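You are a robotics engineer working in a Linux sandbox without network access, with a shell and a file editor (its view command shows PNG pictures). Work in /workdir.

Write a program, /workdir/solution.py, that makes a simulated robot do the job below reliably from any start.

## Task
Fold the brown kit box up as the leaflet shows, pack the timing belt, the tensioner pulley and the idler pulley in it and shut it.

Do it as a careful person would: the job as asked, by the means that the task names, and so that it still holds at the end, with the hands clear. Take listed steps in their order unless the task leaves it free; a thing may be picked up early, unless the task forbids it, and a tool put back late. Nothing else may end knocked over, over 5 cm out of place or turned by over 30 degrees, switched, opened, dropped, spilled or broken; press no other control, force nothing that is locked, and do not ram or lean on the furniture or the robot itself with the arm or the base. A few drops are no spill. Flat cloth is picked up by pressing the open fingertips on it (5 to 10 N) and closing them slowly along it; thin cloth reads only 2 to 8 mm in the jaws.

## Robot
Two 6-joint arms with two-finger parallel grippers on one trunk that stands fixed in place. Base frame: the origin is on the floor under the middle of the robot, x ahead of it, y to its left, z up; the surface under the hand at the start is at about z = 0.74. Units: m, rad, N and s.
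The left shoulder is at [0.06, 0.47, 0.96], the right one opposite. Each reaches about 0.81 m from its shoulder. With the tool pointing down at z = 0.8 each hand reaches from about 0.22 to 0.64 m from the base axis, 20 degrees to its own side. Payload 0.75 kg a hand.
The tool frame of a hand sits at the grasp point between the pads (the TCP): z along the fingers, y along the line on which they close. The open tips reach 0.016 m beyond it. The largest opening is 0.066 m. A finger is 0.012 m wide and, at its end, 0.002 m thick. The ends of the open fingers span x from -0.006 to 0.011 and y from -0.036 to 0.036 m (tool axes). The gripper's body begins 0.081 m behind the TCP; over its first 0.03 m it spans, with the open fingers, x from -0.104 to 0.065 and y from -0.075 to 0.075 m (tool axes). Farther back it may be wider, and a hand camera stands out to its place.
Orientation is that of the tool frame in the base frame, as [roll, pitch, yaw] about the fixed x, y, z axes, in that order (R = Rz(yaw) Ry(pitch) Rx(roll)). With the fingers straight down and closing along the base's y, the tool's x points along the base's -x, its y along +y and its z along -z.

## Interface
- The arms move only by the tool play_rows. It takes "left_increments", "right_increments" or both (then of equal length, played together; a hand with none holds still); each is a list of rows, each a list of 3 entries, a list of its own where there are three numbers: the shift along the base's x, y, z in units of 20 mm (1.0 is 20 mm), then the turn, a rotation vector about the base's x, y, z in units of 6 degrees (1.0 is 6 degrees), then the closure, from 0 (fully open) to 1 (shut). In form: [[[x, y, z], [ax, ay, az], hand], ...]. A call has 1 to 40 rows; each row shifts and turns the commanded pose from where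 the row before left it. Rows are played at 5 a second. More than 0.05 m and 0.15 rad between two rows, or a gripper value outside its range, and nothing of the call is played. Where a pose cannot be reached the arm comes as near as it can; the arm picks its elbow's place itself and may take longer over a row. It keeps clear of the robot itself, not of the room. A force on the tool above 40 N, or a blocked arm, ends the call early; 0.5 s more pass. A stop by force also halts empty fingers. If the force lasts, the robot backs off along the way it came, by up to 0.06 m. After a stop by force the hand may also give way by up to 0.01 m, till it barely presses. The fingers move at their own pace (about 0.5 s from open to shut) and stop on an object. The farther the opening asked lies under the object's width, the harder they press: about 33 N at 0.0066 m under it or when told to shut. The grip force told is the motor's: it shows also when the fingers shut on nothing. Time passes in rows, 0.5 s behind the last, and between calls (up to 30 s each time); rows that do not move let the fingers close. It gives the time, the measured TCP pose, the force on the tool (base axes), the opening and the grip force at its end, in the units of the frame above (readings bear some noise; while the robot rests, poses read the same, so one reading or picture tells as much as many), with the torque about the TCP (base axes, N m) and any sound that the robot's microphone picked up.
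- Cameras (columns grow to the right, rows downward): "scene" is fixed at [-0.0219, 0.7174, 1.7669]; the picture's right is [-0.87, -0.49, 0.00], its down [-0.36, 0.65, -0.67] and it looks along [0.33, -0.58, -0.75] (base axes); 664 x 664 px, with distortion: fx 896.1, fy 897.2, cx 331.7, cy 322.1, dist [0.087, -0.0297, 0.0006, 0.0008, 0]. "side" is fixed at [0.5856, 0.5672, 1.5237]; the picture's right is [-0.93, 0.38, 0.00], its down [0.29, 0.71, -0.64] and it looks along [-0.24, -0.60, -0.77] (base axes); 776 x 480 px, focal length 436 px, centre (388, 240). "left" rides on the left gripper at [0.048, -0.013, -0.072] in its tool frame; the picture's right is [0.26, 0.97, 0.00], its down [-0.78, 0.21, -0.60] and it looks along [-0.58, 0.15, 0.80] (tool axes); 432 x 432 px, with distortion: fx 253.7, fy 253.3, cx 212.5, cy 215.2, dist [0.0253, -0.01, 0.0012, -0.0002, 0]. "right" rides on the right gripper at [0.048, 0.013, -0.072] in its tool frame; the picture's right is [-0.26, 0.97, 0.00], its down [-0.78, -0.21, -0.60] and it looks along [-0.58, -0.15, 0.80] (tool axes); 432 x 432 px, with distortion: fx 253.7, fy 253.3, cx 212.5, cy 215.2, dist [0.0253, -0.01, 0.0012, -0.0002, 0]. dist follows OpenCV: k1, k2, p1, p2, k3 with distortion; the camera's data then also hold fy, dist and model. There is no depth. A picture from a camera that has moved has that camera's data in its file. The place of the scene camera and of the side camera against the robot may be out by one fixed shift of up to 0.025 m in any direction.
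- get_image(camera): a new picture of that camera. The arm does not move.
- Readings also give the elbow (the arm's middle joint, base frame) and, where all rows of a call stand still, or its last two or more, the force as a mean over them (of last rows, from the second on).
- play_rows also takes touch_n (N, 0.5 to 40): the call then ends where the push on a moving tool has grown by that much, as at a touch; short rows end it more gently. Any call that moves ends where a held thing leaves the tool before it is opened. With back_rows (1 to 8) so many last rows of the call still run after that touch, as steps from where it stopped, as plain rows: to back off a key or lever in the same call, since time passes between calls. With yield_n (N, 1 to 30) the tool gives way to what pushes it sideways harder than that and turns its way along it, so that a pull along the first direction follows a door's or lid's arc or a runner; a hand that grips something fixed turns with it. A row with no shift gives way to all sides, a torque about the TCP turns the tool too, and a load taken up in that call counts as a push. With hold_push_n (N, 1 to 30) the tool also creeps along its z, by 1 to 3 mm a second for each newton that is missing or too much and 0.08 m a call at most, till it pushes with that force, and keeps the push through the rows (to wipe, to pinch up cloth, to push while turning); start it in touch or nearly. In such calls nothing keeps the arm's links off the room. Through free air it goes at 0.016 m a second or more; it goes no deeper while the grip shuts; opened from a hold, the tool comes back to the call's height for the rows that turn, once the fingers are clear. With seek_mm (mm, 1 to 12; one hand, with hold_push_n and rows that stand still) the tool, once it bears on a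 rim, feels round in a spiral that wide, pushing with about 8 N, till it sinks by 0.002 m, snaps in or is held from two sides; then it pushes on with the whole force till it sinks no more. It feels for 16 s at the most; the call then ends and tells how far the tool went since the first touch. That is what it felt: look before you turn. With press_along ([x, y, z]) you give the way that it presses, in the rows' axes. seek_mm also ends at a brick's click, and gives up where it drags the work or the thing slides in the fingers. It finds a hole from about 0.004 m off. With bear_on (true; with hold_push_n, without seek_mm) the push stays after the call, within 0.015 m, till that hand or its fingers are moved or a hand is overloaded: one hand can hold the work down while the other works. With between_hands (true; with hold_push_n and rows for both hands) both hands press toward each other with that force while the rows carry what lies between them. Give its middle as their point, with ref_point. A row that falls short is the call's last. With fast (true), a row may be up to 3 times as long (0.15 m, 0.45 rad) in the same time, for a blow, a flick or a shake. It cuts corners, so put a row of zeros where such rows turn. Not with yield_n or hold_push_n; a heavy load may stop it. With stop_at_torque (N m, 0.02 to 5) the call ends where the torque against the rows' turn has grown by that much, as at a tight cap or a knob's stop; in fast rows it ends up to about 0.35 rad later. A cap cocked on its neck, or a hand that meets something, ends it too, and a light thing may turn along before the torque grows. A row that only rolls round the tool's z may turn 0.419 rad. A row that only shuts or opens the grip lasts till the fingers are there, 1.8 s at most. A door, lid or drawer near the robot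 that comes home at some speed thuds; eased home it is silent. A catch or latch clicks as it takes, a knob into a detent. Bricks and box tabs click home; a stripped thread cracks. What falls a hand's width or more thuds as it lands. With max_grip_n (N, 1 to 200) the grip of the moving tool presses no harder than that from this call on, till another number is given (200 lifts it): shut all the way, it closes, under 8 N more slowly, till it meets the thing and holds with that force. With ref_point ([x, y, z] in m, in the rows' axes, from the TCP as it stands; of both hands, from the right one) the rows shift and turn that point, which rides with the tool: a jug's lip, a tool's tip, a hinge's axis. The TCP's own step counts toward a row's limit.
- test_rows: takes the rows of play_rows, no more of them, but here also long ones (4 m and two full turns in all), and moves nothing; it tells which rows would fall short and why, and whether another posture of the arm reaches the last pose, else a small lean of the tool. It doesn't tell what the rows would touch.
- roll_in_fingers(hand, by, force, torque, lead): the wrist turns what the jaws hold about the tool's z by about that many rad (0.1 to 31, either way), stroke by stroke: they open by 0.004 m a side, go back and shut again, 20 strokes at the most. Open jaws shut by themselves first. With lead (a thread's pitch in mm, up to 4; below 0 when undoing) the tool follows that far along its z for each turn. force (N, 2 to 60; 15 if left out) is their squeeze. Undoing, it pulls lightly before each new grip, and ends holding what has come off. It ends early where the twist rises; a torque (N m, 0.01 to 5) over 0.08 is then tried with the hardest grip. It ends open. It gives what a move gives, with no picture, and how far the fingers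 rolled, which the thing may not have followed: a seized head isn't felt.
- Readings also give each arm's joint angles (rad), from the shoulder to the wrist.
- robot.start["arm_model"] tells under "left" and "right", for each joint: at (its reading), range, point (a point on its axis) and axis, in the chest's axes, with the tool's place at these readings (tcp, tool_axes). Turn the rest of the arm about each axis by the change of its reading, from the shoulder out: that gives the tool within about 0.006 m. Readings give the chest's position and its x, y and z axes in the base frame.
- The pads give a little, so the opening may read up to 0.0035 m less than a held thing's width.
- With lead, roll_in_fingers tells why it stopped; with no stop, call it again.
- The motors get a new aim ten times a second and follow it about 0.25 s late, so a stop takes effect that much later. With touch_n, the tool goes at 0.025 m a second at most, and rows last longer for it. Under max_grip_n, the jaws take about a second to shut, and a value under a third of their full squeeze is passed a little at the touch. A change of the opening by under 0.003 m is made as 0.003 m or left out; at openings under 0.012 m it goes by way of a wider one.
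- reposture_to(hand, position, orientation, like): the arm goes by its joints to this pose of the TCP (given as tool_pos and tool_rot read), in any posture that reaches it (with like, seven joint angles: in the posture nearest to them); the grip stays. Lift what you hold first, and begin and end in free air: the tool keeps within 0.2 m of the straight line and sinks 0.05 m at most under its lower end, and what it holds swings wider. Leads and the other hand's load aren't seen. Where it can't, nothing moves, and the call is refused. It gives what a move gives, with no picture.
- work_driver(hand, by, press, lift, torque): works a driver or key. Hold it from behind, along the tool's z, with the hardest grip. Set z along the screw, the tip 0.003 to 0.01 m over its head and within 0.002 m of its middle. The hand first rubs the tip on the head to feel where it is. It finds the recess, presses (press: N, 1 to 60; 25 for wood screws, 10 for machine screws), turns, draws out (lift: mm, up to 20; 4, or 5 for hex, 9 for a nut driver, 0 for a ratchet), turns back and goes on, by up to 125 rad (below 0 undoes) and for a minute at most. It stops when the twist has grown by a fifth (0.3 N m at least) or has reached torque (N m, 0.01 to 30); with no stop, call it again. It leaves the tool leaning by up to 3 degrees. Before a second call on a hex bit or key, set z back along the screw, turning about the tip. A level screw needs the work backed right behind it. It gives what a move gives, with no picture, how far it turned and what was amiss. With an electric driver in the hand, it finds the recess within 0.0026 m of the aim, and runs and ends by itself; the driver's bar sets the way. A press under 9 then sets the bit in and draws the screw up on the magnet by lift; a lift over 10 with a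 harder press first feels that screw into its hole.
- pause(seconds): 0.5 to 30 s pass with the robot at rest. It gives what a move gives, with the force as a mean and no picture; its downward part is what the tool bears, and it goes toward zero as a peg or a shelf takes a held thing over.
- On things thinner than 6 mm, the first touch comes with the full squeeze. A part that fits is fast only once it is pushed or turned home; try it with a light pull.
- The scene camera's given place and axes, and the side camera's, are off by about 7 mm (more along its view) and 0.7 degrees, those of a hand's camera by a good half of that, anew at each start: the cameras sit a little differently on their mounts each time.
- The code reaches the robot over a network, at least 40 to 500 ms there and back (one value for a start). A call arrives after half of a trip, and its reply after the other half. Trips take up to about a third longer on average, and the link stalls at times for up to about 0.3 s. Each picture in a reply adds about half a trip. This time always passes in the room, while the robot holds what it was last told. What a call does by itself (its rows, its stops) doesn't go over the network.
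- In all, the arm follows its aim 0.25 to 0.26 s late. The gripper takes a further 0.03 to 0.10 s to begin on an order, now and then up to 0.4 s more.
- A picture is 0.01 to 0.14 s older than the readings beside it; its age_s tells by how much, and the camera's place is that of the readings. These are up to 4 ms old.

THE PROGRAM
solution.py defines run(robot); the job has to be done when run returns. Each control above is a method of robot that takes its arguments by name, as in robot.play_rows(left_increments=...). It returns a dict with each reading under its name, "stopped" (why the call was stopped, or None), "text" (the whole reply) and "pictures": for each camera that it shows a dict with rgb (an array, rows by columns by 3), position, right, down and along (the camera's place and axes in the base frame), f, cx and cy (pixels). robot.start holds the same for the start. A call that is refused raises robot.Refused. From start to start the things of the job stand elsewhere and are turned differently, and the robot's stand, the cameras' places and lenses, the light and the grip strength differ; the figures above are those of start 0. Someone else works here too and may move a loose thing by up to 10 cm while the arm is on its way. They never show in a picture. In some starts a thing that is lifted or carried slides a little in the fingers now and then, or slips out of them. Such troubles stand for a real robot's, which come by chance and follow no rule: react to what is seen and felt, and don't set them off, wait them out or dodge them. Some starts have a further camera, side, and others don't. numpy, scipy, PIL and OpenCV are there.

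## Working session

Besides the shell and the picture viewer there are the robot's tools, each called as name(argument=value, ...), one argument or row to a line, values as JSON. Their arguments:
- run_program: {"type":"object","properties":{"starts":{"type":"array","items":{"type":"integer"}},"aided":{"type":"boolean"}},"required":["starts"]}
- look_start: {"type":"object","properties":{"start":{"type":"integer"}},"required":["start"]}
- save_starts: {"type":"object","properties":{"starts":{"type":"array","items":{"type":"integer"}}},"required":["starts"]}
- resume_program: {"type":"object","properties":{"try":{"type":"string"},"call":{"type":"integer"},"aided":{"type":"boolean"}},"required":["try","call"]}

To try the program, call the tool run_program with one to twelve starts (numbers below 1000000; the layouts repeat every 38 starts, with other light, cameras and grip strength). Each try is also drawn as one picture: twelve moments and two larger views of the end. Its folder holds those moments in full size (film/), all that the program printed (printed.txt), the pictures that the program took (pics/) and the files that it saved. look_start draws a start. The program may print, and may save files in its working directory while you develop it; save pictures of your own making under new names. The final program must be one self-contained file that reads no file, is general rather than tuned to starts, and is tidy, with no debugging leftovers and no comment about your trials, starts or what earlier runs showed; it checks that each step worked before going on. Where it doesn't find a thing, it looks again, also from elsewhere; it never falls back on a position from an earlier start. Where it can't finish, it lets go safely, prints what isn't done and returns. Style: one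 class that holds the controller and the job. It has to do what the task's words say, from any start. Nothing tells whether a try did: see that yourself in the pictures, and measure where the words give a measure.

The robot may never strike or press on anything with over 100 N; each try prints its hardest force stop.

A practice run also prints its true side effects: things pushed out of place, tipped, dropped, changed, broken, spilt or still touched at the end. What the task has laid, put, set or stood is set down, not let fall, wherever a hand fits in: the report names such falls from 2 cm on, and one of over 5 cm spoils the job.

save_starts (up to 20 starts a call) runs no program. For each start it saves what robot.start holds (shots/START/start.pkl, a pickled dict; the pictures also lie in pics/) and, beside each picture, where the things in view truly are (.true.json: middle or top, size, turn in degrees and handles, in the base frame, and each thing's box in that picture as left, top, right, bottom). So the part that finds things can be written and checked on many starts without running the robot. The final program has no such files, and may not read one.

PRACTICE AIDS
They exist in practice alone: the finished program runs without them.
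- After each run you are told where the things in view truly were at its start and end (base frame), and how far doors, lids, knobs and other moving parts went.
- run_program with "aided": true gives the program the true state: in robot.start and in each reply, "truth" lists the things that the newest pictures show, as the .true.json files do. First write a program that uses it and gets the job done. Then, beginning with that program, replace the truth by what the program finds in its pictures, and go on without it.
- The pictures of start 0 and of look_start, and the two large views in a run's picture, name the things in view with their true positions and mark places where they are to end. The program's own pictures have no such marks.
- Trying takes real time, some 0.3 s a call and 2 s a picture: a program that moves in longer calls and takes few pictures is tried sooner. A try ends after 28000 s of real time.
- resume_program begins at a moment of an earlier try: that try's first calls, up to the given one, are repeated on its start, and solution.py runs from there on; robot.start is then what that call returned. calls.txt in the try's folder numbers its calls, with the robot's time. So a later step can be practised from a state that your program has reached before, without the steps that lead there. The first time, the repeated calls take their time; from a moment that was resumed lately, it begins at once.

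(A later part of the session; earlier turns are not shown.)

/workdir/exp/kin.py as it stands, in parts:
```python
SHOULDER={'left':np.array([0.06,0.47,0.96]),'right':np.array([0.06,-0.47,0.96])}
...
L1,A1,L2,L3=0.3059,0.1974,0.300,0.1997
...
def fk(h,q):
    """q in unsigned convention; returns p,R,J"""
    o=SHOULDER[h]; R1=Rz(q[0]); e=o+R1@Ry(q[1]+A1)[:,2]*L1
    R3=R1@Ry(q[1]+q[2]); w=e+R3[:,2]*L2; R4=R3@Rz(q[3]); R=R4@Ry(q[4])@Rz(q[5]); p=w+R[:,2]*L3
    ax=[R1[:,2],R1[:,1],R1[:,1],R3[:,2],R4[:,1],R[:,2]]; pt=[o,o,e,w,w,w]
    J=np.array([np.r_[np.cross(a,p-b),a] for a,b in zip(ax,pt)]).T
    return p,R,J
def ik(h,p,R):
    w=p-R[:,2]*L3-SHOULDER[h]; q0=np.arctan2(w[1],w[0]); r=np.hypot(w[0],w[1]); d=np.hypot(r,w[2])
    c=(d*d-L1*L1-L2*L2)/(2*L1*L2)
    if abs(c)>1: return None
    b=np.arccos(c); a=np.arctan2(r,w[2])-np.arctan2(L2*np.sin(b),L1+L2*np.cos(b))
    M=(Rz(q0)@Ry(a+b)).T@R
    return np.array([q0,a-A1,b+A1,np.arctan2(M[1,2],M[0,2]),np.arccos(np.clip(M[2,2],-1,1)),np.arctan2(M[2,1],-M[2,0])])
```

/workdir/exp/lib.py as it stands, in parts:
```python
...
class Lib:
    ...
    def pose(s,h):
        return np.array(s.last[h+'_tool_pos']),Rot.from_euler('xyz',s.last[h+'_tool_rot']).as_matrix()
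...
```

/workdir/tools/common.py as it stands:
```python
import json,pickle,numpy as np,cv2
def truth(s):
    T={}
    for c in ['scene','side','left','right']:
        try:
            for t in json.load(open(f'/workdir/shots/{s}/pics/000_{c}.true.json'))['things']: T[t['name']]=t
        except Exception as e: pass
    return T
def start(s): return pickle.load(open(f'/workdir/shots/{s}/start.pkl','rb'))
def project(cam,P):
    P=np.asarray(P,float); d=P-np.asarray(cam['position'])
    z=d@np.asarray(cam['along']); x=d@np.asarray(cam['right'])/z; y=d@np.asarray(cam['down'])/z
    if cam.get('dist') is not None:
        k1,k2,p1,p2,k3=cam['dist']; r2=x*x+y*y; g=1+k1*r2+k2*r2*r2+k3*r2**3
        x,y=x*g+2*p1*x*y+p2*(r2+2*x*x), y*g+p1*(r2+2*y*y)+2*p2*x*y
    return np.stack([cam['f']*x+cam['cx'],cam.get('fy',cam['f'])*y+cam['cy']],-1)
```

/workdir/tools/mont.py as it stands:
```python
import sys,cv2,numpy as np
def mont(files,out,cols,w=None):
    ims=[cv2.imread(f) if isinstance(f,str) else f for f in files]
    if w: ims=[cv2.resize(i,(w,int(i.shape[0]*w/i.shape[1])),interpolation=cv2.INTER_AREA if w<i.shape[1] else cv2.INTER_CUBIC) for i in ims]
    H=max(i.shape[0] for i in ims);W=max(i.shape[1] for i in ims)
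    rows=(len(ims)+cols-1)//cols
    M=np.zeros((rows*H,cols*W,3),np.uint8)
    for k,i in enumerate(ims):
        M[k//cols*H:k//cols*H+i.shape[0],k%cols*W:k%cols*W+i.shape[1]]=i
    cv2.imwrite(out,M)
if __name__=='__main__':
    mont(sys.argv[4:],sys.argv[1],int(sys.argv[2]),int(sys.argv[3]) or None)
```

```bash
cd /workdir; cat > tools/t1.py <<'E'
import sys,pickle,numpy as np
exec(open('exp/lib.py').read()); exec(open('exp/kin.py').read())
L=pickle.load(open(f'runs/005_start4/log.pkl','rb'))
h='right'
for cmd,r in L[:44]:
    if h+'_tool_pos' not in r: continue
    pm=np.array(r[h+'_tool_pos']);Rm=Rot.from_euler('xyz',r[h+'_tool_rot']).as_matrix()
    qc=ik(h,*cmd[h]); qm=ik(h,pm,Rm); J=fk(h,qm)[2]
    if qc is None: continue
    print(np.round((pm-cmd[h][0])*1000,1),np.round(np.degrees(Rot.from_matrix(Rm@cmd[h][1].T).as_rotvec()),1),np.round((qm-qc)*1e3),r[h+'_contact_force'],r[h+'_ft_torque'],np.round(J.T@np.r_[r[h+'_contact_force'],r[h+'_ft_torque']],1), np.round(qc,1))
E
python3 tools/t1.py
```

```text
[0. 0. 0.] [0. 0. 0.] [0. 0. 0. 0. 0. 0.] [-0.2, -0.2, 0.1] [-0.05, -0.03, 0.0] [-0.  -0.   0.  -0.1  0.1  0. ] [0.7 0.2 1.5 0.  1.5 0.7]
[ 0.2 -0.1 -0.1] [0. 0. 0.] [-1.  0. -0. -0. -0. -1.] [0.9, 0.7, -0.3] [-0.01, 0.05, 0.01] [-0.   0.2 -0.1  0.  -0.2 -0. ] [0.7 0.2 1.5 0.  1.5 0.7]
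[-1.1  1.7  3. ] [0.1 0.1 0.2] [ 5. -1. -9.  3. 11.  1.] [2.3, 2.7, 1.4] [-0.06, 0.01, -0.07] [ 0.2 -0.2 -1.3  0.1 -0.6  0.1] [ 0.6 -0.2  2.   0.   1.3  0.6]
[-4.1 -6.6 -3.5] [-0.2  0.5 -0.4] [ -6. -11.  28.  10.  -9.  -7.] [-3.4, -3.5, 1.8] [-0.02, 0.09, -0.01] [-0.3 -0.4  1.2 -0.   0.7  0. ] [0.7 0.4 1.8 0.1 0.4 0.6]
[-4.6 -4.9 -2.1] [-0.7 -0.4  0.2] [  6. -11.  27. -36. -12.  29.] [-3.4, -4.6, 1.9] [0.0, -0.09, 0.08] [ 0.2 -0.2  1.5 -0.1  0.7 -0.1] [0.9 0.6 1.7 0.2 0.3 1. ]
[ -5.9  -1.6 -18.4] [-1.5  3.   0.9] [ -5.  34.  -9.  43.  34. -39.] [0.0, 0.5, -2.6] [-0.06, 0.02, -0.04] [ 0.1  1.5  0.9 -0.   0.2  0. ] [ 0.8  0.5  1.5  0.2  0.6 -1. ]
[-1.4 -5.5 -3.2] [0.  1.  0.3] [-11.  -5.  19.  24.  -2. -28.] [-4.3, -5.5, 0.8] [0.04, -0.06, 0.06] [-0.1  0.5  2.  -0.1  1.2 -0.1] [ 0.9  0.8  1.3  0.   0.8 -0.4]
[-1.5 -2.1 -4.9] [0.1 1.4 0.2] [ -8.   8.  -0.  28.   9. -23.] [-5.9, -6.1, 0.7] [0.03, -0.05, -0.03] [ 0.2  0.6  2.3 -0.   1.5  0. ] [ 0.8  0.8  1.2  0.   0.9 -0.4]
[ 1.2 -0.5 -6.4] [0.  1.4 0.4] [-10.  21. -20.  31.  16. -32.] [3.6, 4.4, -0.3] [-0.04, 0.11, 0.04] [ 0.1 -0.6 -1.6  0.1 -1.  -0. ] [ 0.9  0.8  1.3  0.   0.8 -0.4]
[ -3.2  -0.7 -11.6] [-0.2  2.3  0.4] [ -6.  31. -13.  24.  24. -15.] [6.4, 6.6, -2.9] [-0.04, -0.05, -0.05] [-0.4  0.4 -2.1  0.2 -1.7  0. ] [ 0.7  0.7  1.4  0.5  0.9 -1.2]
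[ 1.  -2.9 -6.1] [-0.   1.9 -0.3] [-15.  20. -11.  24.  16. -18.] [5.4, 5.3, -1.5] [0.1, 0.0, 0.07] [-0.2 -0.3 -2.2  0.1 -1.6 -0.1] [ 0.8  0.6  1.4  0.1  1.2 -0.6]
[-3.4 -0.3 -5.8] [-0.2  1.5  0.3] [-2. 16. -6. 12. 18. -7.] [4.0, 4.6, -2.0] [-0.07, 0.05, -0.04] [-0.   0.1 -1.6  0.3 -0.9  0.1] [ 0.7  0.6  1.7  0.7  0.7 -0.7]
[-2.8 -4.  -4.5] [-1.  -0.3 -0.3] [  6.  -8.  26. -30.  -6.  27.] [-4.9, -8.4, 0.5] [0.08, -0.07, -0.01] [ 0.5  0.8  2.2  0.   1.4 -0. ] [1.1 0.9 0.9 0.1 0.6 1.2]
[-0.9 -2.9 -5.1] [-1.  -0.1 -0.7] [  4.  -1.  13. -27.  -0.  28.] [-6.6, -8.8, 0.6] [0.02, -0.04, -0.05] [1.2 0.7 2.2 0.1 1.7 0. ] [1.1 1.  0.8 0.2 0.7 1.2]
[  0.3  -3.4 -11.3] [-1.3 -0.2 -0.3] [  2.  14.   4. -26.  -1.  18.] [4.1, 5.7, -1.2] [-0.1, 0.04, 0.04] [-0.8 -0.  -1.2 -0.1 -0.9 -0. ] [1.1 0.9 0.9 0.1 0.6 1.2]
[-4.4 -1.8 -9.4] [-0.3  0.8  0.1] [  2.  -0.  29.  17. -17. -11.] [-5.7, -8.7, 1.7] [0.0, 0.05, -0.04] [0.6 0.1 1.7 0.1 1.5 0.1] [1.  1.  0.8 0.2 0.7 0.3]
[ -0.5  -1.1 -17.9] [-0.2  1.4 -0.3] [ -4.  30.   4.  24. -11. -15.] [6.0, 6.6, -2.0] [-0.03, -0.02, -0.04] [-0.1  0.3 -1.8  0.2 -1.4  0. ] [ 0.8  0.7  1.2  0.4  0.8 -0.3]
[ 0.3 -4.1 -6.9] [-0.6  2.1 -0.2] [-11.  20. -15.  19.  28.   4.] [-7.8, -8.4, 0.8] [0.04, 0.01, -0.1] [1.4 0.6 2.1 0.1 2.1 0.1] [ 0.9  1.   0.7  0.5  1.2 -1. ]
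[ 2.1 -3.5 -5.8] [-1.4 -0.5  0.3] [ -0.  10.   3. -16.   5.  -7.] [-4.2, -12.7, -0.4] [0.06, -0.02, 0.09] [-1.2  1.6  2.9 -0.   2.6 -0.1] [ 1.2  1.   0.6 -0.3  1.4  1.7]
[-0.9  1.3 -4.1] [-0.8 -0.9  0.1] [  8.  30. -42. -21.  19.  -2.] [-0.4, 0.0, -0.3] [0.04, -0.04, -0.08] [0.1 0.1 0.1 0.1 0.  0.1] [ 1.2  1.1  0.4 -0.3  1.5  1.6]
[ -2.2  -7.6 -23.3] [-2.8  0.3  0.3] [  3.  22.  35. -13.  -8.   2.] [0.0, 0.0, -2.4] [-0.04, 0.04, 0.06] [ 0.1  1.5  0.8  0.2  0.1 -0.1] [ 1.2  1.   0.6 -0.3  1.4  1.7]
[1.  3.4 2.6] [ 0.4 -0.3 -0.2] [ 8.  0. -9.  5.  2. 11.] [2.9, 2.5, 1.8] [-0.03, -0.06, -0.07] [ 0.3 -0.4 -1.5  0.3 -0.7  0.1] [ 0.3 -0.3  2.1  0.   1.4  0.3]
[0.5 3.3 2.6] [ 0.5 -0.2 -0.1] [ 6. -1. -8.  8.  4.  6.] [3.4, 1.2, 1.1] [-0.01, -0.05, -0.06] [-0.  -0.2 -1.3  0.  -0.8  0.1] [ 0.3 -0.3  2.1  0.   1.4  0.3]
[-0.1  3.   2.2] [ 0.5 -0.1 -0.2] [ 6. -2. -6.  8.  3.  7.] [2.8, 2.3, 1.0] [-0.03, -0.05, -0.08] [ 0.3 -0.1 -1.2  0.3 -0.7  0.1] [ 0.3 -0.3  2.1  0.   1.4  0.3]
[-0.4  2.8  2. ] [ 0.5 -0.1 -0.2] [ 5. -3. -4.  8.  3.  7.] [3.0, 1.3, -0.2] [-0.06, -0.05, -0.05] [ 0.   0.2 -0.8  0.  -0.7  0. ] [ 0.3 -0.3  2.1  0.   1.4  0.3]
[-0.6  2.7  1.9] [ 0.5 -0.  -0.2] [ 4. -2. -4.  8.  4.  6.] [2.3, 1.5, 0.2] [-0.02, -0.01, -0.03] [ 0.2  0.1 -0.7  0.1 -0.5  0. ] [ 0.3 -0.3  2.1  0.   1.4  0.3]
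```

```bash
cd /workdir; cat > tools/flatfit.py <<'E'
import numpy as np,cv2
from scipy.spatial.transform import Rotation as Rot
from scipy.optimize import least_squares
from common import *
HALF=np.array([(0,-196.6),(35,-196.6),(35,-199.6),(71,-199.6),(71,-196.6),(91,-196.6),(94,-146),(94,-143),(96,-143)])
SEG=[((-30,-196.6),(30,-196.6)),((91,-194),(93.5,-153)),((100,-150.8),(131,-150.8)),((134,-149),(142,-134)),((143,-130),(143,-92)),((144.7,-85),(144.7,85)),((143,92),(143,124)),((142,128),(134,144)),((131,146.5),(103,146.5)),((132,198),(132,292)),((130,296),(96,309)),((87,322),(77,356)),((70,358),(-70,358))]
def segs(SEG=SEG):
    out=[]
    for a,b in SEG:
        out.append((a,b))
        if a[0]*b[0]>0: out.append(((-b[0],b[1]),(-a[0],a[1])))
    return np.array(out)/1000
def samples(S,step=0.005):
    P=[];N=[];I=[]
    for i,(a,b) in enumerate(S):
        n=max(2,int(np.linalg.norm(b-a)/step)); d=(b-a)/np.linalg.norm(b-a)
        for t in np.linspace(0,1,n): P.append(a+(b-a)*t); N.append([d[1],-d[0]]); I.append(i)
    return np.array(P),np.array(N),np.array(I)
def brown(rgb):
    f=cv2.GaussianBlur(rgb.astype(np.float32),(0,0),0.7)
    return f[...,0]-f[...,2]-0.25*f[...,2]
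def moved(cam,x,piv=None):
    R=Rot.from_rotvec(x[3:]).as_matrix(); c=dict(cam); piv=cam['position'] if piv is None else piv
    c['position']=piv+R@(cam['position']-piv)+x[:3]
    for k in ('right','down','along'): c[k]=R@cam[k]
    return c
def world(P,pose,z=0.743):
    c,s=np.cos(pose[2]),np.sin(pose[2])
    return np.stack([pose[0]+P[...,0]*c-P[...,1]*s,pose[1]+P[...,0]*s+P[...,1]*c,0*P[...,0]+z],-1)
def samp(im,p):
    p=p.astype(np.float32); return cv2.remap(im,p[...,0],p[...,1],cv2.INTER_LINEAR,borderMode=cv2.BORDER_CONSTANT,borderValue=np.nan)
def fit(cam,pose,S,piv=None,radii=(40,25,14,8,5,3,3),sig=(0.02,0.1)):
    P,N,I=samples(S); b=brown(cam['rgb']); g=cam['rgb'].astype(np.float32).max(2); x=np.zeros(6)
    W=world(P,pose);W2=world(P+N*1e-3,pose); T2=world(P+N[:,::-1]*[1,-1]*1e-3,pose)
    for rad in radii:
        c=moved(cam,x,piv); p=project(c,W); t=project(c,T2)-p; n=t[:,::-1]*[1,-1]; n/=np.linalg.norm(n,axis=1)[:,None]
        n*=np.sign(((project(c,W2)-p)*n).sum(1))[:,None]
        o=np.arange(-rad-4,rad+4.01,0.5); Q=p[:,None]+n[:,None]*o[None,:,None]
        v=samp(b,Q); gg=samp(g,Q)
        d=(v[:,6:-10]-v[:,10:-6]); d[~np.isfinite(d)]=0
        k=d.argmax(1); ar=np.arange(len(k)); kk=np.clip(k,1,d.shape[1]-2)
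        den=d[ar,kk-1]-2*d[ar,kk]+d[ar,kk+1]; sub=np.clip(0.5*(d[ar,kk-1]-d[ar,kk+1])/np.minimum(den,-1e-6),-1,1)
        off=o[8:-8][k]+sub*0.5
        ok=(d[ar,k]>15)&(gg[ar,k+16]>0.3*gg[ar,k])&((W-c['position'])@c['along']>0.03)
        if ok.sum()<15: return None
        q=(p+n*off[:,None])[ok]; nn=n[ok]
        def res(x): return np.r_[((project(moved(cam,x,piv),W[ok])-q)*nn).sum(1),x[:3]/sig[0],x[3:]/sig[1]]
        r=least_squares(res,x,loss='cauchy',f_scale=max(0.5,rad/6)); x=r.x
    e=r.fun[:-6]; inl=np.abs(e)<1
    J=r.jac; cov=np.linalg.inv(J.T@J)
    mm=e/np.abs(((project(moved(cam,x,piv),W2[ok])-project(moved(cam,x,piv),W[ok]))*nn).sum(1))
    return dict(x=x,cam=moved(cam,x,piv),n=int(inl.sum()),tot=int(ok.sum()),rms=np.sqrt(np.mean(e[inl]**2)),sd=np.sqrt(np.diag(cov)),I=I[ok],mm=mm)
def boxpose(T):
    b=T['brown kit box']; A=[];Bv=[]
    piv={'back wall':(0,91.6),'front wall':(0,-91.6),'inner wall':(0,-146.3),'left back ear':(-121.2,88.2),'right back ear':(121.2,88.2),'left front ear':(-121.2,-88.2),'right front ear':(121.2,-88.2),'left lid wing':(-92,226.4),'right lid wing':(92,226.4),'left side':(-96.5,0),'right side':(96.5,0),'lid flap':(0,312.6),'lid':(0,139.6),'wall top':(0,-139.6)}
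    for n,p in piv.items():
        if 'brown kit box '+n in T: A.append(np.array(p)/1000); Bv.append(T['brown kit box '+n]['pivot'][:2])
    A=np.array(A);Bv=np.array(Bv)
    return least_squares(lambda x:(world(A,x)[:,:2]-Bv).ravel(),[*b['centre'][:2],np.radians(b['yaw'])]).x
E
cat > tools/t2.py <<'E'
from flatfit import *
S=segs(); ims=[]
v,u=np.meshgrid(np.arange(-0.22,0.38,0.0003),np.arange(0.16,-0.16,-0.0003))
for s in range(38):
    cam=start(s)['pictures']['scene']; pose=boxpose(truth(s))
    f=fit(cam,pose,S,radii=(20,12,8,5,3,3))
    if f is None: continue
    if f['n']>220:
        ims.append(cv2.remap(cam['rgb'][...,::-1],*project(f['cam'],world(np.stack([u,v],-1),pose)).astype(np.float32).transpose(2,0,1),cv2.INTER_CUBIC))
print(len(ims))
M=np.median(np.array(ims),0).astype(np.uint8); cv2.imwrite('v/template.png',M)
g=M[...,2].astype(float)
def mins(prof,ax):
    from scipy.ndimage import gaussian_filter1d as G
    d=G(prof,3,order=2); i=[k for k in range(1,len(d)-1) if d[k]>d[k-1] and d[k]>=d[k+1] and d[k]>0.04]
    return np.round(ax[i]*1000,1)
print('v creases',mins(g[(np.abs(u[:,0])<0.03)].mean(0),v[0]))
print('u creases',mins(g[:,(np.abs(v[0])<0.07)].mean(1),u[:,0]),mins(g[:,(np.abs(v[0]-0.24)<0.04)].mean(1),u[:,0]))
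print('ear creases',mins(g[(np.abs(np.abs(u[:,0])-0.12)<0.01)].mean(0),v[0]))
E
cd tools; python3 t2.py 2>&1 | tail; cd ..; ls v
```

```text
v creases [-197.8 -150.1 -141.7 -113.5 -106.   -93.7  -72.1  -64.3  -56.5  -48.4
  -33.1  -25.3  -17.5   -9.4   -1.9    5.9   37.4   45.2   52.7   60.2
   68.6   75.8   92.9  101.6  109.1  116.9  124.7  131.9  140.9  155.9
  163.7  171.5  179.3  187.1  194.9  202.1  209.6  218.3  226.1  233.9
  241.7  249.2  256.7  264.8  272.3  280.4  287.9  295.7  303.5  316.1
  327.5  334.7  342.8  350.6  357.2  362.6]
u creases [ 145.9   94.9  -97.7 -146. ] [ 157.6  133.3   91.3  -92.6 -133.1]
ear creases [-153.1  -90.1   89.6  105.2  113.6  121.1  129.5  137.   147.2  156.8
  171.5  179.   195.2  202.7  210.5  218.   225.5  233.9  241.1  249.2
  256.7  264.8  272.3  280.1  287.9  299.   302.6]
a.png
b.png
```

```bash
cd /workdir; mv tools/v/template.png v/ 2>/dev/null; sed -i "s#'v/template.png'#'/workdir/v/template.png'#" tools/t2.py; cat >> tools/t2.py <<'E'
G=M.copy()
for x in np.arange(-200,380,20):
    i=int(round((x/1000+0.22)/0.0003)); G[::6,i]=(255,255,0); cv2.putText(G,str(x),(i+2,14),0,0.4,(255,255,255))
for x in np.arange(-140,160,20):
    i=int(round((0.16-x/1000)/0.0003)); G[i,::6]=(255,255,0); cv2.putText(G,str(x),(2,i-2),0,0.4,(255,255,255))
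cv2.imwrite('/workdir/v/a.png',G[:600])
E
cd tools; python3 t2.py | head -1
```

```text
14
```

View /workdir/v/a.png

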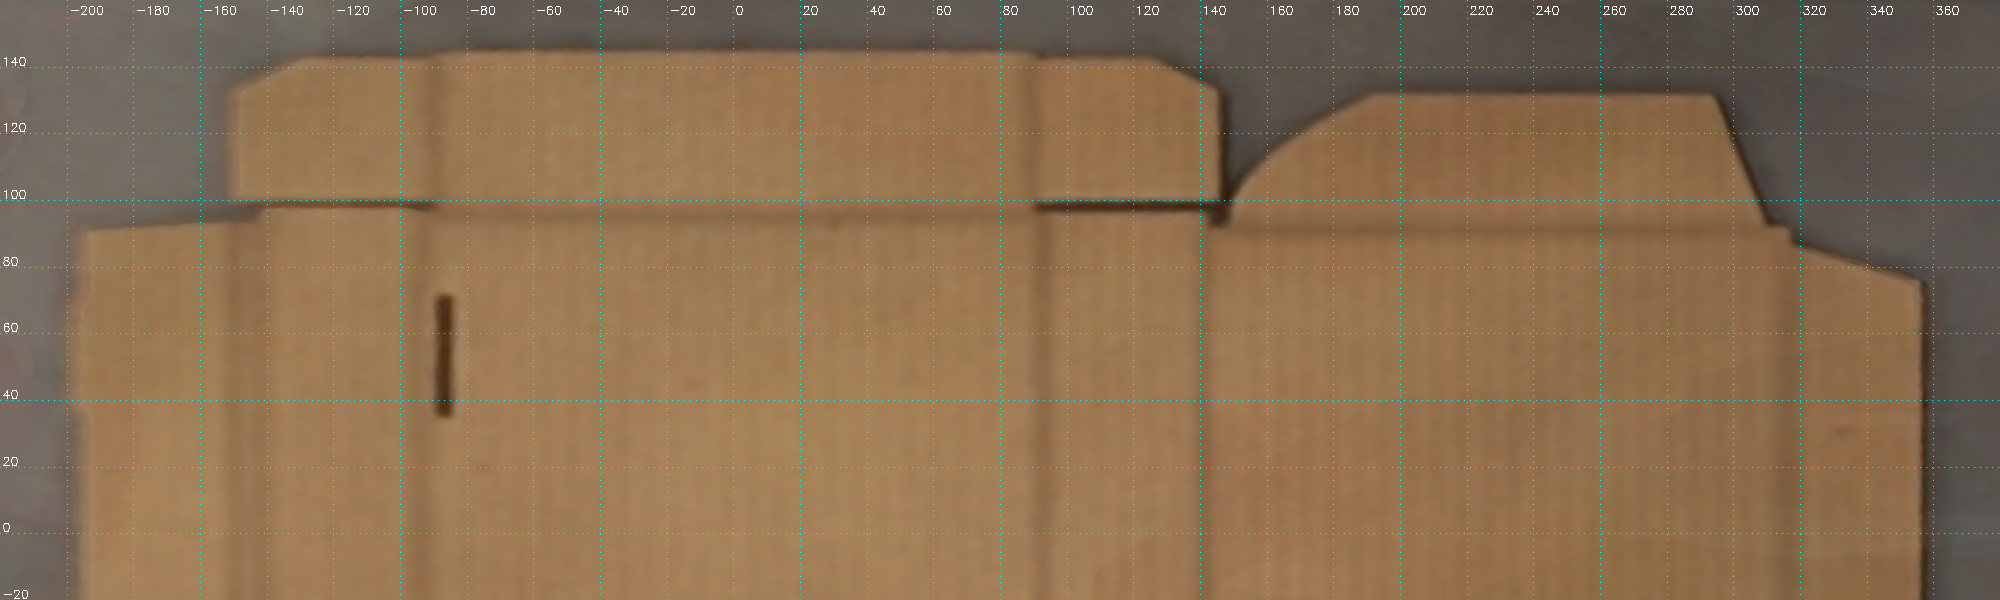

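```bash
cd /workdir/tools; python3 - <<'E'
s=open('flatfit.py').read()
i=s.index('SEG=[');j=s.index('\n',i)
s=s[:i]+"SEG=[((-32,-193.4),(32,-193.4)),((91,-191),(93.3,-151)),((102,-148.9),(130,-148.9)),((134.5,-145),(142,-130)),((143,-125),(143,-92)),((144.7,-85),(144.7,85)),((143,92),(143,121)),((142,126.5),(134.5,141.5)),((130,144.9),(103,144.9)),((132,192),(132,289)),((130,292),(96,305.3)),((86.5,316),(76.5,350.5)),((72,352.8),(-72,352.8))]"+s[j:]
open('flatfit.py','w').write(s)
E
cat > t3.py <<'E'
from flatfit import *
import sys,collections
exec(open('../exp/lib.py').read()); exec(open('../exp/kin.py').read())
np.set_printoptions(precision=1)
S=segs(); seg=collections.defaultdict(list); out=[]
for run,st in (('005_start4',4),('005_start13',13)):
    L=pickle.load(open(f'../runs/{run}/log.pkl','rb')); pose=boxpose(truth(st)); last=None
    for cmd,r in L:
        if 't' in r: last=r
        for h,cam in r.get('pictures',{}).items():
            if h not in SHOULDER: continue
            p=np.array(last[h+'_tool_pos']); R=Rot.from_euler('xyz',last[h+'_tool_rot']).as_matrix()
            f=fit(cam,pose,S,piv=p)
            if f is None: print('fail'); continue
            x=f['x']; q=ik(h,p,R)
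            out.append((run,h,q,x,f['sd'],f['n'],f['tot']))
            if f['n']>0.7*f['tot']:
                for i,m in zip(f['I'],f['mm']): seg[i].append(m)
for o in sorted(out,key=lambda o:o[:2]):
    run,h,q,x,sd,n,tot=o; p,R,J=fk(h,q)
    print(run[4:],h[0],q,'base',x[:3]*1e3,np.degrees(x[3:]),'tool',R.T@x[:3]*1e3,np.degrees(R.T@x[3:]),'sd %.1f'%(1e3*np.linalg.norm(sd[:3])),n,tot)
pickle.dump(out,open('../v/err.pkl','wb'))
for i in sorted(seg): print(S[i].ravel()*1000,'%.2f'%np.median(seg[i]),len(seg[i]),end=' | ')
E
python3 t3.py
```

```text
start13 l [-0.9  0.5  1.  -0.   1.7 -0.9] base [-7.2  2.5  6.7] [-1.2  2.3  2.6] tool [ 7.3  2.6 -6.6] [ 1.2  2.3 -2.5] sd 2.8 120 121
start13 l [-0.8  0.6  1.6 -0.1  0.4  0.2] base [-2.6  8.6  3.2] [-1.3  3.6  4.5] tool [ 5.3  3.4 -7.2] [ 0.7  1.2 -5.7] sd 10.7 54 54
start13 l [-0.9  0.9  0.8  0.3  1.1 -0.6] base [-5.5  9.   1.1] [-2.3  2.9  3. ] tool [ 7.8  5.8 -4.3] [ 1.8  1.9 -4. ] sd 16.3 57 57
start13 l [-0.6  0.5  2.  -1.1  0.5  0.2] base [-1.   0.7  6.2] [-2.2  1.3  4. ] tool [ 0.9 -2.8 -5.6] [ 2.  -1.  -4.2] sd 6.9 54 54
start13 l [-0.9  0.7  1.5 -0.6  0.6 -0.1] base [-0.1  3.7  8.8] [-1.   3.6  3.4] tool [ 0.2 -1.3 -9.5] [ 1.7  0.9 -4.7] sd 3.8 72 72
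start13 l [-0.9  0.7  1.5 -0.6  0.6 -0.2] base [-0.2  3.5  8.5] [-1.   3.6  3.4] tool [ 0.2 -1.4 -9.1] [ 1.6  0.9 -4.7] sd 3.7 68 68
start13 l [-0.5  0.4  1.9 -0.8  0.9  1.3] base [1.5 6.8 7.6] [-2.1  3.   3.3] tool [  1.    1.1 -10.2] [ 1.3 -2.1 -4.2] sd 1.7 120 120
start13 l [-0.8  1.   0.8 -0.1  1.3 -1.3] base [-0.7  0.4  4. ] [-0.8  2.4  3.6] tool [ 0.7  0.2 -4. ] [-0.1  2.1 -3.9] sd 11.6 60 60
start13 l [-0.6  0.4  1.8 -0.5  0.9  0.3] base [0.  3.9 8. ] [-1.9  2.9  3.3] tool [ 1.3 -0.2 -8.8] [ 2.8  0.  -3.9] sd 18.7 58 58
start13 l [-0.8  0.8  1.2  0.1  0.9  0.6] base [-3.9 11.1  3.9] [-1.6  2.7  3.9] tool [10.6 -1.  -6.4] [ 2.1 -0.3 -4.5] sd 7.3 69 70
start13 l [-0.8  0.8  1.2  0.1  0.9  0.6] base [-2.7 11.6  3.1] [-1.8  2.7  3.8] tool [11.1 -0.2 -5.2] [ 2.2 -0.5 -4.5] sd 6.8 69 69
start13 l [-0.8  0.5  1.5 -0.5  0.7  1.2] base [ 0.9 10.4  3.8] [-1.8  3.4  3.2] tool [ 7.2  0.6 -8.3] [ 1.1 -1.6 -4.6] sd 3.0 92 92
start13 l [-0.9  0.8  1.1 -0.4  1.1 -0.6] base [-2.1 -0.2  2. ] [-1.7  0.9  2. ] tool [ 2.4 -1.  -1.4] [ 2.1  0.1 -1.8] sd 26.8 40 43
start13 l [-1.   0.8  1.1  0.4  1.  -1. ] base [  7.2 -23.2  12.3] [3.8 8.7 8.2] tool [-13.6 -22.8  -6.3] [-6.4  8.8 -6.3] sd 12.8 69 72
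start13 l [-0.9  0.7  1.2 -0.4  0.7  0.2] base [-5.9  7.3  7.3] [-1.1  3.3  3.7] tool [  4.7  -2.4 -10.6] [ 1.   0.1 -4.9] sd 13.4 60 60
start13 l [-0.8  0.8  1.2 -0.4  0.7  0.3] base [-2.4  9.9  5.6] [-1.7  3.7  2.8] tool [  5.2   2.3 -10.1] [ 2.1 -0.  -4.5] sd 5.4 61 61
start13 r [0.7 0.3 1.4 0.  1.5 0.7] base [10.  48.9 35.6] [-9.4  3.9 -3.1] tool [ -9.7  48.4 -36.4] [9.4 4.  3.2] sd 16.3 39 42
start13 r [0.7 0.4 1.8 0.1 0.4 0.6] base [ 5.7 -0.3 -0.6] [-0.3 -0.1  0.6] tool [-4.9 -0.9  2.7] [ 0.   0.2 -0.7] sd 9.3 67 67
start13 r [1.  0.6 1.6 0.1 0.3 1. ] base [ 4.8 -3.4  0.5] [0.1 0.6 1.8] tool [-5.3 -2.3 -0.6] [-0.4  1.4 -1.3] sd 16.7 49 49
start13 r [ 0.9  0.6  1.4  0.2  0.7 -1. ] base [-4.1  7.8  1.3] [-1.2  0.3  0.2] tool [-8.5  2.4  1.2] [-0.7  1.  -0.2] sd 5.4 95 95
start13 r [ 0.9  0.8  1.2  0.1  0.9 -0.4] base [ 2.   8.5 -0.7] [-1.   0.4  0.2] tool [-8.2  1.1  3. ] [-0.1  1.1 -0.3] sd 12.9 74 74
start13 r [ 0.9  0.8  1.2  0.1  0.9 -0.4] base [0.5 7.2 0.4] [-1.1  0.4  0.1] tool [-6.8  2.   1.4] [ 0.   1.1 -0.2] sd 13.1 73 73
start13 r [ 0.7  0.8  1.3  0.5  1.  -1.2] base [-2.6  8.1  1.2] [-0.9  0.6  0.7] tool [-7.9  1.9  2.7] [-0.9  0.9 -0.3] sd 2.2 93 93
start13 r [ 0.8  0.7  1.3  0.1  1.2 -0.6] base [ 0.2  7.8 -1.5] [-1.1  0.4  0.3] tool [-7.7  0.8  1.8] [-0.2  1.2 -0.1] sd 1.5 104 104
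start13 r [ 0.7  0.6  1.7  0.7  0.7 -0.7] base [0.7 8.1 1.1] [-0.5  0.7  0.8] tool [-6.7  3.8  2.8] [-0.5  1.  -0.4] sd 14.2 79 79
start13 r [1.1 1.  0.8 0.1 0.6 1.3] base [ 6.7 -0.2 -1.9] [-0.7  0.   0.3] tool [-6.3 -0.3  2.9] [ 0.6  0.1 -0.3] sd 8.6 66 66
start13 r [1.1 1.  0.8 0.1 0.7 1.3] base [ 7.8  0.4 -1.8] [-0.7  0.3  0.1] tool [-7.3  0.4  3.4] [ 0.8  0.2 -0.1] sd 10.3 59 59
start13 r [ 0.8  0.8  1.1  0.4  0.8 -0.2] base [2.3 5.9 2. ] [-0.9  0.5  0.5] tool [-5.8  2.7  1.6] [ 0.1  1.1 -0.3] sd 15.4 56 56
start13 r [ 1.   0.9  0.8 -0.4  1.2  1.4] base [ 5.8 -4.6  3.3] [-0.2 -0.1 -0.1] tool [-7.8 -2.4 -0.7] [ 0.2 -0.2  0. ] sd 13.3 52 53
start13 r [0.9 0.8 1.  0.2 1.3 0. ] base [ 2.9  6.6 -0.9] [-1.2  0.2  0.1] tool [-6.8  1.9  1.8] [0.6 1.  0.1] sd 2.2 88 88
start13 r [0.7 0.7 1.5 0.3 0.6 0.3] base [ 1.4 -0.   1.6] [-0.7 -0.3  0.5] tool [-1.8  0.1 -1.1] [ 0.5  0.1 -0.7] sd 30.0 34 34
start13 r [0.7 0.7 1.5 0.3 0.6 0.3] base [ 1.3 -0.   1.5] [-0.7 -0.3  0.6] tool [-1.6  0.1 -1.1] [ 0.5  0.1 -0.7] sd 30.1 33 33
start4 l [-0.9  0.5  1.   0.   1.7 -0.9] base [-8.3 -0.8  7.8] [-1.4 -0.9  1.8] tool [ 8.4 -0.7 -7.7] [ 1.5 -0.9 -1.8] sd 3.1 125 125
start4 l [-1.   0.8  1.   0.3  1.1  0.7] base [-4.4  1.9  7.3] [-2.6 -0.3  1.2] tool [ 1.3 -1.5 -8.5] [-0.7 -1.9 -2.1] sd 17.7 71 71
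start4 l [-0.9  0.9  0.8 -0.2  1.4 -0.3] base [-7.5 -0.6  9.5] [-1.  -0.6  2.6] tool [ 5.9 -6.2 -8.5] [ 0.5 -1.5 -2.4] sd 3.7 69 69
start4 l [-0.8  0.7  1.5 -0.1  0.4  0.1] base [-4.2 26.   5. ] [-4.  -0.1 -0.8] tool [ 16.9  12.8 -16.3] [ 2.4 -3.2 -0.6] sd 22.0 50 53
start4 l [-1.   1.   0.7  0.3  1.1 -0.6] base [-11.3  -1.4   7.5] [-2.  -0.5  1.6] tool [  5.4  -5.5 -11.2] [ 0.7 -1.2 -2.2] sd 16.5 60 62
start4 l [-1.   1.1  0.7  0.3  1.1 -0.6] base [-8.5  2.1  8.1] [-2.7  0.4  0.8] tool [  4.7  -1.  -10.9] [ 2.  -0.7 -1.8] sd 17.2 47 47
start4 l [-0.6  0.5  2.  -1.   0.5  0.2] base [-5.7  1.7  4.5] [ 0.5 -0.9  3.6] tool [ 5.4 -0.7 -5. ] [-0.5 -2.7 -2.4] sd 11.3 48 48
start4 l [-1.   0.7  1.4 -0.5  0.7 -0.2] base [-4.4  1.7  8.8] [-0.8  0.2  2.5] tool [ 3.6 -4.3 -8.3] [ 0.5 -1.3 -2.2] sd 4.4 65 65
start4 l [-0.5  0.4  1.8 -0.8  0.9  1.2] base [-1.3  8.1  4.4] [-0.3  0.   2.7] tool [ 4.6 -0.4 -8.1] [-1.2 -1.  -2.2] sd 1.7 117 117
start4 l [-0.6  0.4  1.7 -0.5  0.9  0.2] base [3.  4.7 3.4] [-1.1  0.1  2. ] tool [-0.6  3.8 -5.3] [ 0.8 -1.2 -1.7] sd 20.0 57 57
start4 l [-0.6  0.5  1.7 -0.5  0.9  0.2] base [-0.5  4.8  6.1] [-0.7 -0.1  2.2] tool [ 2.2  1.  -7.4] [ 0.4 -1.3 -1.9] sd 20.7 56 56
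start4 l [-0.8  0.8  1.1  0.1  1.   0.5] base [-5.6  4.5  8. ] [-2.2 -0.6  1.8] tool [ 3.6 -2.9 -9.7] [-0.6 -1.8 -2.2] sd 13.6 64 65
start4 l [-0.8  0.5  1.5 -0.4  0.7  1.2] base [-0.7  7.2  6.3] [-1.5  0.2  2.4] tool [ 3.1 -0.4 -9. ] [-1.2 -1.2 -2.2] sd 4.4 85 85
start4 l [-0.9  0.9  1.  -0.4  1.1 -0.6] base [-16.1   2.5  17.7] [-1.7 -0.2  0.9] tool [ 19.1  -4.8 -13.8] [ 1.8 -0.7 -0.4] sd 20.3 46 49
start4 l [-1.   0.8  1.   0.4  1.  -1. ] base [-13.6  -2.2   6.1] [-2.2 -1.3  1.3] tool [  9.3  -3.7 -11.3] [ 1.3 -1.5 -2.1] sd 17.6 65 65
start4 l [-1.   0.8  1.   0.4  1.  -1. ] base [-13.   -4.6   7.2] [-1.8 -0.8  1.7] tool [  8.   -6.1 -11.9] [ 0.8 -1.  -2.3] sd 15.8 66 66
start4 r [0.7 0.2 1.5 0.  1.5 0.7] base [-1.  -1.5 -7.3] [ 1.8 -2.3 -1.5] tool [ 0.9 -1.4  7.3] [-1.8 -2.3  1.5] sd 14.1 50 50
start4 r [0.7 0.4 1.9 0.1 0.4 0.6] base [4.9 1.3 2.3] [ 1.9 -0.6 -2. ] tool [-5.3  1.6  0.5] [-1.  -1.5  2.2] sd 12.6 65 65
start4 r [0.9 0.6 1.7 0.1 0.3 1. ] base [ 1.2 -2.9 -0.4] [ 3.2 -0.3 -0.2] tool [-1.7 -2.6 -0.6] [-3.1 -0.1  0.9] sd 8.2 59 59
start4 r [ 0.8  0.5  1.5  0.2  0.6 -1.1] base [ 1.5 12.9  3.5] [ 2.5 -0.9 -1.9] tool [-12.5  -4.3   2.8] [ 2.1 -1.7  1.8] sd 4.8 100 100
start4 r [ 0.8  0.8  1.3  0.1  0.8 -0.4] base [ 2.  11.3  0.5] [ 2.2 -1.2 -2.1] tool [-11.    2.    2.5] [ 0.9 -2.4  2. ] sd 13.3 78 78
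start4 r [ 0.8  0.8  1.2  0.1  0.8 -0.4] base [ 1.5 10.8  0.2] [ 2.2 -1.4 -2.1] tool [-10.3   2.2   2.6] [ 1.1 -2.5  2. ] sd 13.0 76 76
start4 r [ 0.7  0.7  1.3  0.5  0.9 -1.2] base [ 2.1 12.  -1.3] [ 1.3 -1.2 -2.6] tool [-10.1  -3.3   6.2] [ 2.3 -1.4  1.6] sd 2.5 101 101
start4 r [ 0.8  0.6  1.4  0.1  1.2 -0.7] base [ 2.1 11.7 -5.7] [ 1.9 -1.6 -1.9] tool [-11.8  -0.9   5.9] [ 1.3 -2.3  1.6] sd 1.4 123 123
start4 r [ 0.7  0.6  1.7  0.7  0.7 -0.8] base [-0.2  4.  -0.5] [ 0.5 -1.4 -3.3] tool [-2.6  2.   2.3] [ 1.9 -2.2  2.2] sd 14.5 75 75
start4 r [1.1 0.9 1.  0.1 0.6 1.2] base [ 0.7  3.9 -0.8] [ 2.6  0.3 -1.4] tool [0.4 2.6 3. ] [-2.3 -0.2  1.9] sd 6.5 83 83
start4 r [1.1 1.  1.  0.1 0.6 1.2] base [-0.3  4.2 -0.9] [ 2.5  0.1 -1.6] tool [1.4 2.7 3. ] [-2.3 -0.5  1.9] sd 6.1 79 79
start4 r [1.  1.  0.8 0.2 0.7 0.2] base [3.  8.1 2.6] [ 2.5 -0.2 -2. ] tool [-7.   4.4  3.4] [-0.7 -2.5  1.9] sd 5.3 55 55
start4 r [ 0.7  0.7  1.2  0.5  0.7 -0.3] base [3.7 5.5 2.5] [ 1.4 -1.2 -2.7] tool [-6.8  1.6  1.3] [ 0.9 -2.6  1.8] sd 14.5 69 69
start4 r [ 0.9  1.   0.7  0.5  1.2 -1. ] base [-0.3 13.8  0.7] [ 1.7 -0.5 -2.4] tool [-12.1  -2.4   6.2] [ 1.8 -1.8  1.5] sd 2.3 83 83
start4 r [ 1.2  1.   0.6 -0.3  1.4  1.6] base [-4.8  2.2 -3.5] [ 2.7 -0.6 -1.1] tool [ 6.1 -0.1  1.6] [-2.2  0.2  2. ] sd 14.3 64 64
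start4 r [ 1.2  1.   0.6 -0.3  1.4  1.7] base [-6.8 -0.3 -1.5] [ 3.  -0.4 -0.6] tool [ 6.3 -3.  -0.7] [-2.6  0.6  1.6] sd 14.3 65 65
[ -32.  -193.4   32.  -193.4] -0.02 142 | [  91.  -191.    93.3 -151. ] -0.03 163 | [ -93.3 -151.   -91.  -191. ] -0.05 50 | [ 102.  -148.9  130.  -148.9] 0.05 131 | [-130.  -148.9 -102.  -148.9] -0.02 34 | [ 134.5 -145.   142.  -130. ] -0.06 86 | [-142.  -130.  -134.5 -145. ] -0.10 13 | [ 143. -125.  143.  -92.] 0.18 201 | [-143.  -92. -143. -125.] 0.09 24 | [144.7 -85.  144.7  85. ] -0.03 1533 | [-144.7   85.  -144.7  -85. ] 0.00 108 | [143.  92. 143. 121.] 0.21 235 | [-143.  121. -143.   92.] -0.02 10 | [142.  126.5 134.5 141.5] 0.14 134 | [-134.5  141.5 -142.   126.5] 0.01 9 | [130.  144.9 103.  144.9] -0.00 184 | [-103.   144.9 -130.   144.9] -0.03 23 | [132. 192. 132. 289.] -0.07 530 | [-132.  289. -132.  192.] -0.00 117 | [130.  292.   96.  305.3] 0.03 145 | [ -96.   305.3 -130.   292. ] 0.02 63 | [ 86.5 316.   76.5 350.5] 0.09 116 | [-76.5 350.5 -86.5 316. ] -0.02 63 | [ 72.  352.8 -72.  352.8] -0.03 407 | 
```

```bash
cd /workdir/tools; sed -i "s/I=I\[ok\],mm=mm)/I=I[ok],mm=mm,W=W[ok][inl],q=q[inl],nn=nn[inl])/" flatfit.py; cat > t4.py <<'E'
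from flatfit import *
import sys,collections
exec(open('../exp/lib.py').read()); exec(open('../exp/kin.py').read())
np.set_printoptions(precision=1)
S=segs()
for run,st in (('005_start4',4),('005_start13',13)):
    L=pickle.load(open(f'../runs/{run}/log.pkl','rb')); pose=boxpose(truth(st)); last=None; obs=collections.defaultdict(list)
    for cmd,r in L:
        if 't' in r: last=r
        for h,cam in r.get('pictures',{}).items():
            if h not in SHOULDER: continue
            p=np.array(last[h+'_tool_pos']); R=Rot.from_euler('xyz',last[h+'_tool_rot']).as_matrix()
            f=fit(cam,pose,S,piv=p)
            if f is None or np.linalg.norm(f['x'][:3])>0.022: continue
            q=ik(h,p,R); obs[h].append((q,p,R,cam,f,np.sign(ik(h,*cmd[h])-q) if ik(h,*cmd[h]) is not None else np.zeros(6)))
    for h in obs:
      for name,use in (('joints+cam',[1,1,0,0,0]),('tool6 only',[0,1,0,0,0]),('base+tool',[0,1,1,0,0]),('j+cam+base',[1,1,1,0,0]),('j+cam+sag',[1,1,0,1,0]),('j+cam+sag+backlash',[1,1,0,1,1])):
        m=np.repeat(use,6).astype(float)
        def cams(x,o):
            q,p,R,cam,f,sg=o; x=x*m
            g=np.array([0,np.sin(q[1]+A1)*0.6+0.4*np.sin(q[1]+q[2]),np.sin(q[1]+q[2]),0,0,0]); J=fk(h,q)[2]; g[3:]=-J[2,3:]/0.2
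            p2,R2,_=fk(h,q+x[:6]+x[18:24]*g+x[24:30]*sg)
            Rb=Rot.from_rotvec(x[15:18]).as_matrix(); p2=Rb@(p2-[0.4,0,0.74])+[0.4,0,0.74]+x[12:15]; R2=Rb@R2
            c=dict(cam); Rc=Rot.from_rotvec(x[9:12]).as_matrix()
            c['position']=p2+R2@(R.T@(cam['position']-p)+x[6:9])
            for k in ('right','down','along'): c[k]=R2@Rc@R.T@cam[k]
            return c
        def res(x): return np.concatenate([((project(cams(x,o),o[4]['W'])-o[4]['q'])*o[4]['nn']).sum(1) for o in obs[h]]+[x/0.03])
        r=least_squares(res,np.zeros(30),loss='soft_l1'); x=r.x
        print(run,h,name,'rms px %.2f'%np.sqrt(np.mean(r.fun[:-30]**2)),*( [np.degrees(x[:6])] if use[0] else []),'cam',x[6:9]*1e3,np.degrees(x[9:12]),*([x[12:15]*1e3,np.degrees(x[15:18])] if use[2] else []),*([np.degrees(x[18:24])] if use[3] else []),*([np.degrees(x[24:])] if use[4] else []))
E
python3 t4.py
```

```text
005_start4 right joints+cam rms px 1.79 [ 0.5 -0.7  0.9  0.6 -2.3 -0.5] cam [-3.7 -2.4  6.8] [ 0.2 -0.3  2.3]
005_start4 right tool6 only rms px 7.11 cam [-6.4 -3.5 -3.3] [-0.8 -0.7  3.1]
005_start4 right base+tool rms px 3.68 cam [-4.6 -1.7  0.8] [ 0.2 -0.   2.8] [ 4.  13.3  0.8] [ 1.5 -0.5  0.8]
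005_start4 right j+cam+base rms px 1.12 [ 0.1 -0.3 -0.7  0.2 -2.   0.6] cam [-4.9 -4.6  6.2] [ 0.2 -0.2  0.8] [-12.   -2.4  -5.9] [-0.2  0.5 -0.2]
005_start4 right j+cam+sag rms px 1.54 [ 0.5 -2.4  2.2  0.6 -2.3 -0.3] cam [-3.6 -3.  10.8] [ 0.2 -0.4  2.3] [ 0.   1.1 -0.7  0.6  0.2  0. ]
005_start4 right j+cam+sag+backlash rms px 1.66 [ 0.5 -2.8  2.7  0.6 -2.4  0.1] cam [-3.2 -2.6 11.6] [ 0.3 -0.5  1.9] [ 0.   1.3 -0.9  0.3  0.2 -0. ] [ 0.   0.  -0.   0.2 -0.   0. ]
005_start4 left joints+cam rms px 0.46 [-0.2 -0.5  0.7 -0.5 -1.3 -0.6] cam [ 6.1 -2.8 -7. ] [-0.2 -0.4 -1.5]
005_start4 left tool6 only rms px 3.55 cam [ 10.1  -3.2 -11. ] [-0.  -1.4 -2.4]
005_start4 left base+tool rms px 1.51 cam [  5.2  -5.4 -22.3] [-0.6 -0.  -1.9] [  3.7  -9.4 -10.6] [-1.1 -0.9  0.1]
005_start4 left j+cam+base rms px 0.32 [-0.  -0.2 -0.  -0.2 -1.3 -0.8] cam [ 4.6 -2.2 -7.3] [-0.2 -0.2 -1.2] [-4.4  1.8 -0.4] [-0.1  0.3  0. ]
005_start4 left j+cam+sag rms px 0.45 [-0.1 -1.1  1.2 -0.5 -1.4 -0.6] cam [ 5.8 -2.9 -5.9] [-0.3 -0.3 -1.5] [ 0.   0.5 -0.4  0.1  0.1  0. ]
005_start4 left j+cam+sag+backlash rms px 0.41 [-0.2 -1.3  1.2 -0.4 -1.5 -0.4] cam [ 6.1 -2.5 -5.4] [-0.2 -0.3 -1.6] [-0.   0.4 -0.1  0.2  0.1 -0. ] [-0.   0.   0.  -0.1  0.   0.1]
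005_start13 left joints+cam rms px 0.36 [ 1.1  0.1 -0.4 -2.5  1.2 -0.8] cam [ 6.1 -2.8 -4.9] [ 0.2 -0.2 -1.1]
005_start13 left tool6 only rms px 4.90 cam [  5.2  -7.8 -11.9] [ 0.7  0.4 -4.7]
005_start13 left base+tool rms px 4.29 cam [ 7.2 -1.7 -7. ] [ 0.6 -0.3 -2.6] [-2.4 -1.8  3.5] [0. 2. 2.]
005_start13 left j+cam+base rms px 0.28 [ 0.5  0.1 -0.4 -2.5  1.1 -0.8] cam [ 5.7 -3.5 -4.6] [ 0.1 -0.1 -1.2] [4.5 4.2 0.6] [-0.2  0.2  0.3]
005_start13 left j+cam+sag rms px 0.35 [ 1.1 -0.1 -0.2 -2.5  1.1 -0.9] cam [ 6.  -3.  -4.7] [ 0.2 -0.2 -1.1] [ 0.   0.1 -0.2 -0.1  0.1  0. ]
005_start13 left j+cam+sag+backlash rms px 0.33 [ 1.1 -0.3 -0.1 -2.5  1.1 -0.8] cam [ 5.9 -2.8 -4.2] [ 0.1 -0.1 -0.9] [-0.   0.2 -0.2 -0.   0.1  0. ] [ 0.  -0.   0.  -0.1 -0.   0.3]
005_start13 right joints+cam rms px 1.20 [ 0.2  0.  -0.3 -0.6  0.9  0. ] cam [-8.4  0.3  2.2] [-0.2  0.3  0.3]
005_start13 right tool6 only rms px 2.13 cam [-7.7  1.3  3.4] [ 0.1  0.7 -0.4]
005_start13 right base+tool rms px 1.89 cam [-8.5  1.4  2.2] [ 0.1  0.5 -0.4] [-1.9 -2.3 -0.7] [-0.3  0.1 -0.2]
005_start13 right j+cam+base rms px 1.24 [ 0.1  0.2 -0.5 -0.7  1.   0.3] cam [-8.8  0.1  1.2] [-0.2  0.4 -0. ] [-1.3  1.2 -0.7] [0.1 0.1 0. ]
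005_start13 right j+cam+sag rms px 1.24 [ 0.2 -0.1 -0.1 -0.6  0.9  0. ] cam [-8.6  0.4  2.4] [-0.2  0.3  0.3] [ 0.   0.1 -0.3  0.1  0.1  0. ]
005_start13 right j+cam+sag+backlash rms px 0.88 [ 0.2 -0.1  0.1 -0.6  0.8 -0.1] cam [-8.9 -0.6  1.8] [-0.3  0.4  0.2] [ 0.   0.2 -0.4 -0.2  0.1 -0. ] [0.  0.  0.  0.1 0.  0.2]
```

```bash
cd /workdir/tools; cat > t5.py <<'E'
from flatfit import *
from mont import mont
exec(open('../exp/lib.py').read())
cal={(4,'right'):([-4.9,-4.6,6.2],[0.2,-0.2,0.8]),(4,'left'):([4.6,-2.2,-7.3],[-0.2,-0.2,-1.2]),(13,'left'):([5.7,-3.5,-4.6],[0.1,-0.1,-1.2]),(13,'right'):([-8.8,0.1,1.2],[-0.2,0.4,0])}
ims=[]
for (s,h),(dp,dr) in cal.items():
    d=start(s); cam=d['pictures'][h]; p=np.array(d[h+'_tool_pos']); R=Rot.from_euler('xyz',d[h+'_tool_rot']).as_matrix()
    c=dict(cam); c['position']=R.T@(cam['position']-p)
    for k in ('right','down','along'): c[k]=R.T@cam[k]
    print(c['position'],c['right'],c['down'],c['along'])
    c2=moved(c,np.r_[np.array(dp)/1e3,np.radians(dr)])
    im=cv2.resize(np.clip(255*(cam['rgb'][90:270,60:380,::-1]/255.)**0.6,0,255).astype(np.uint8),None,fx=3,fy=3,interpolation=cv2.INTER_CUBIC)
    for cc,col in ((c,(0,0,255)),(c2,(0,255,0))):
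        for sy in (-1,1):
            P=np.array([[-.006,sy*.033,.016],[.006,sy*.033,.016],[.006,sy*.035,.016],[-.006,sy*.035,.016]])
            cv2.polylines(im,[np.round((project(cc,P)-[60,90]+.5)*3-.5).astype(np.int32)],True,col,1)
    ims.append(im)
mont(ims,'../v/a.png',2)
E
python3 t5.py
```

```text
[ 0.0481  0.0141 -0.0725] [-0.2549  0.9669  0.0011] [-0.7767 -0.204  -0.5959] [-0.576  -0.1527  0.803 ]
[ 0.0489 -0.013  -0.0724] [0.256  0.9667 0.0006] [-0.7759  0.2058 -0.5964] [-0.5766  0.1522  0.8026]
[ 0.0489 -0.0126 -0.0723] [ 0.2545  0.9671 -0.0009] [-0.7761  0.2036 -0.5967] [-0.577   0.1525  0.8024]
[ 0.0481  0.0141 -0.0727] [-0.2577  0.9663 -0.0011] [-0.7754 -0.2074 -0.5963] [-0.5764 -0.1527  0.8027]
```

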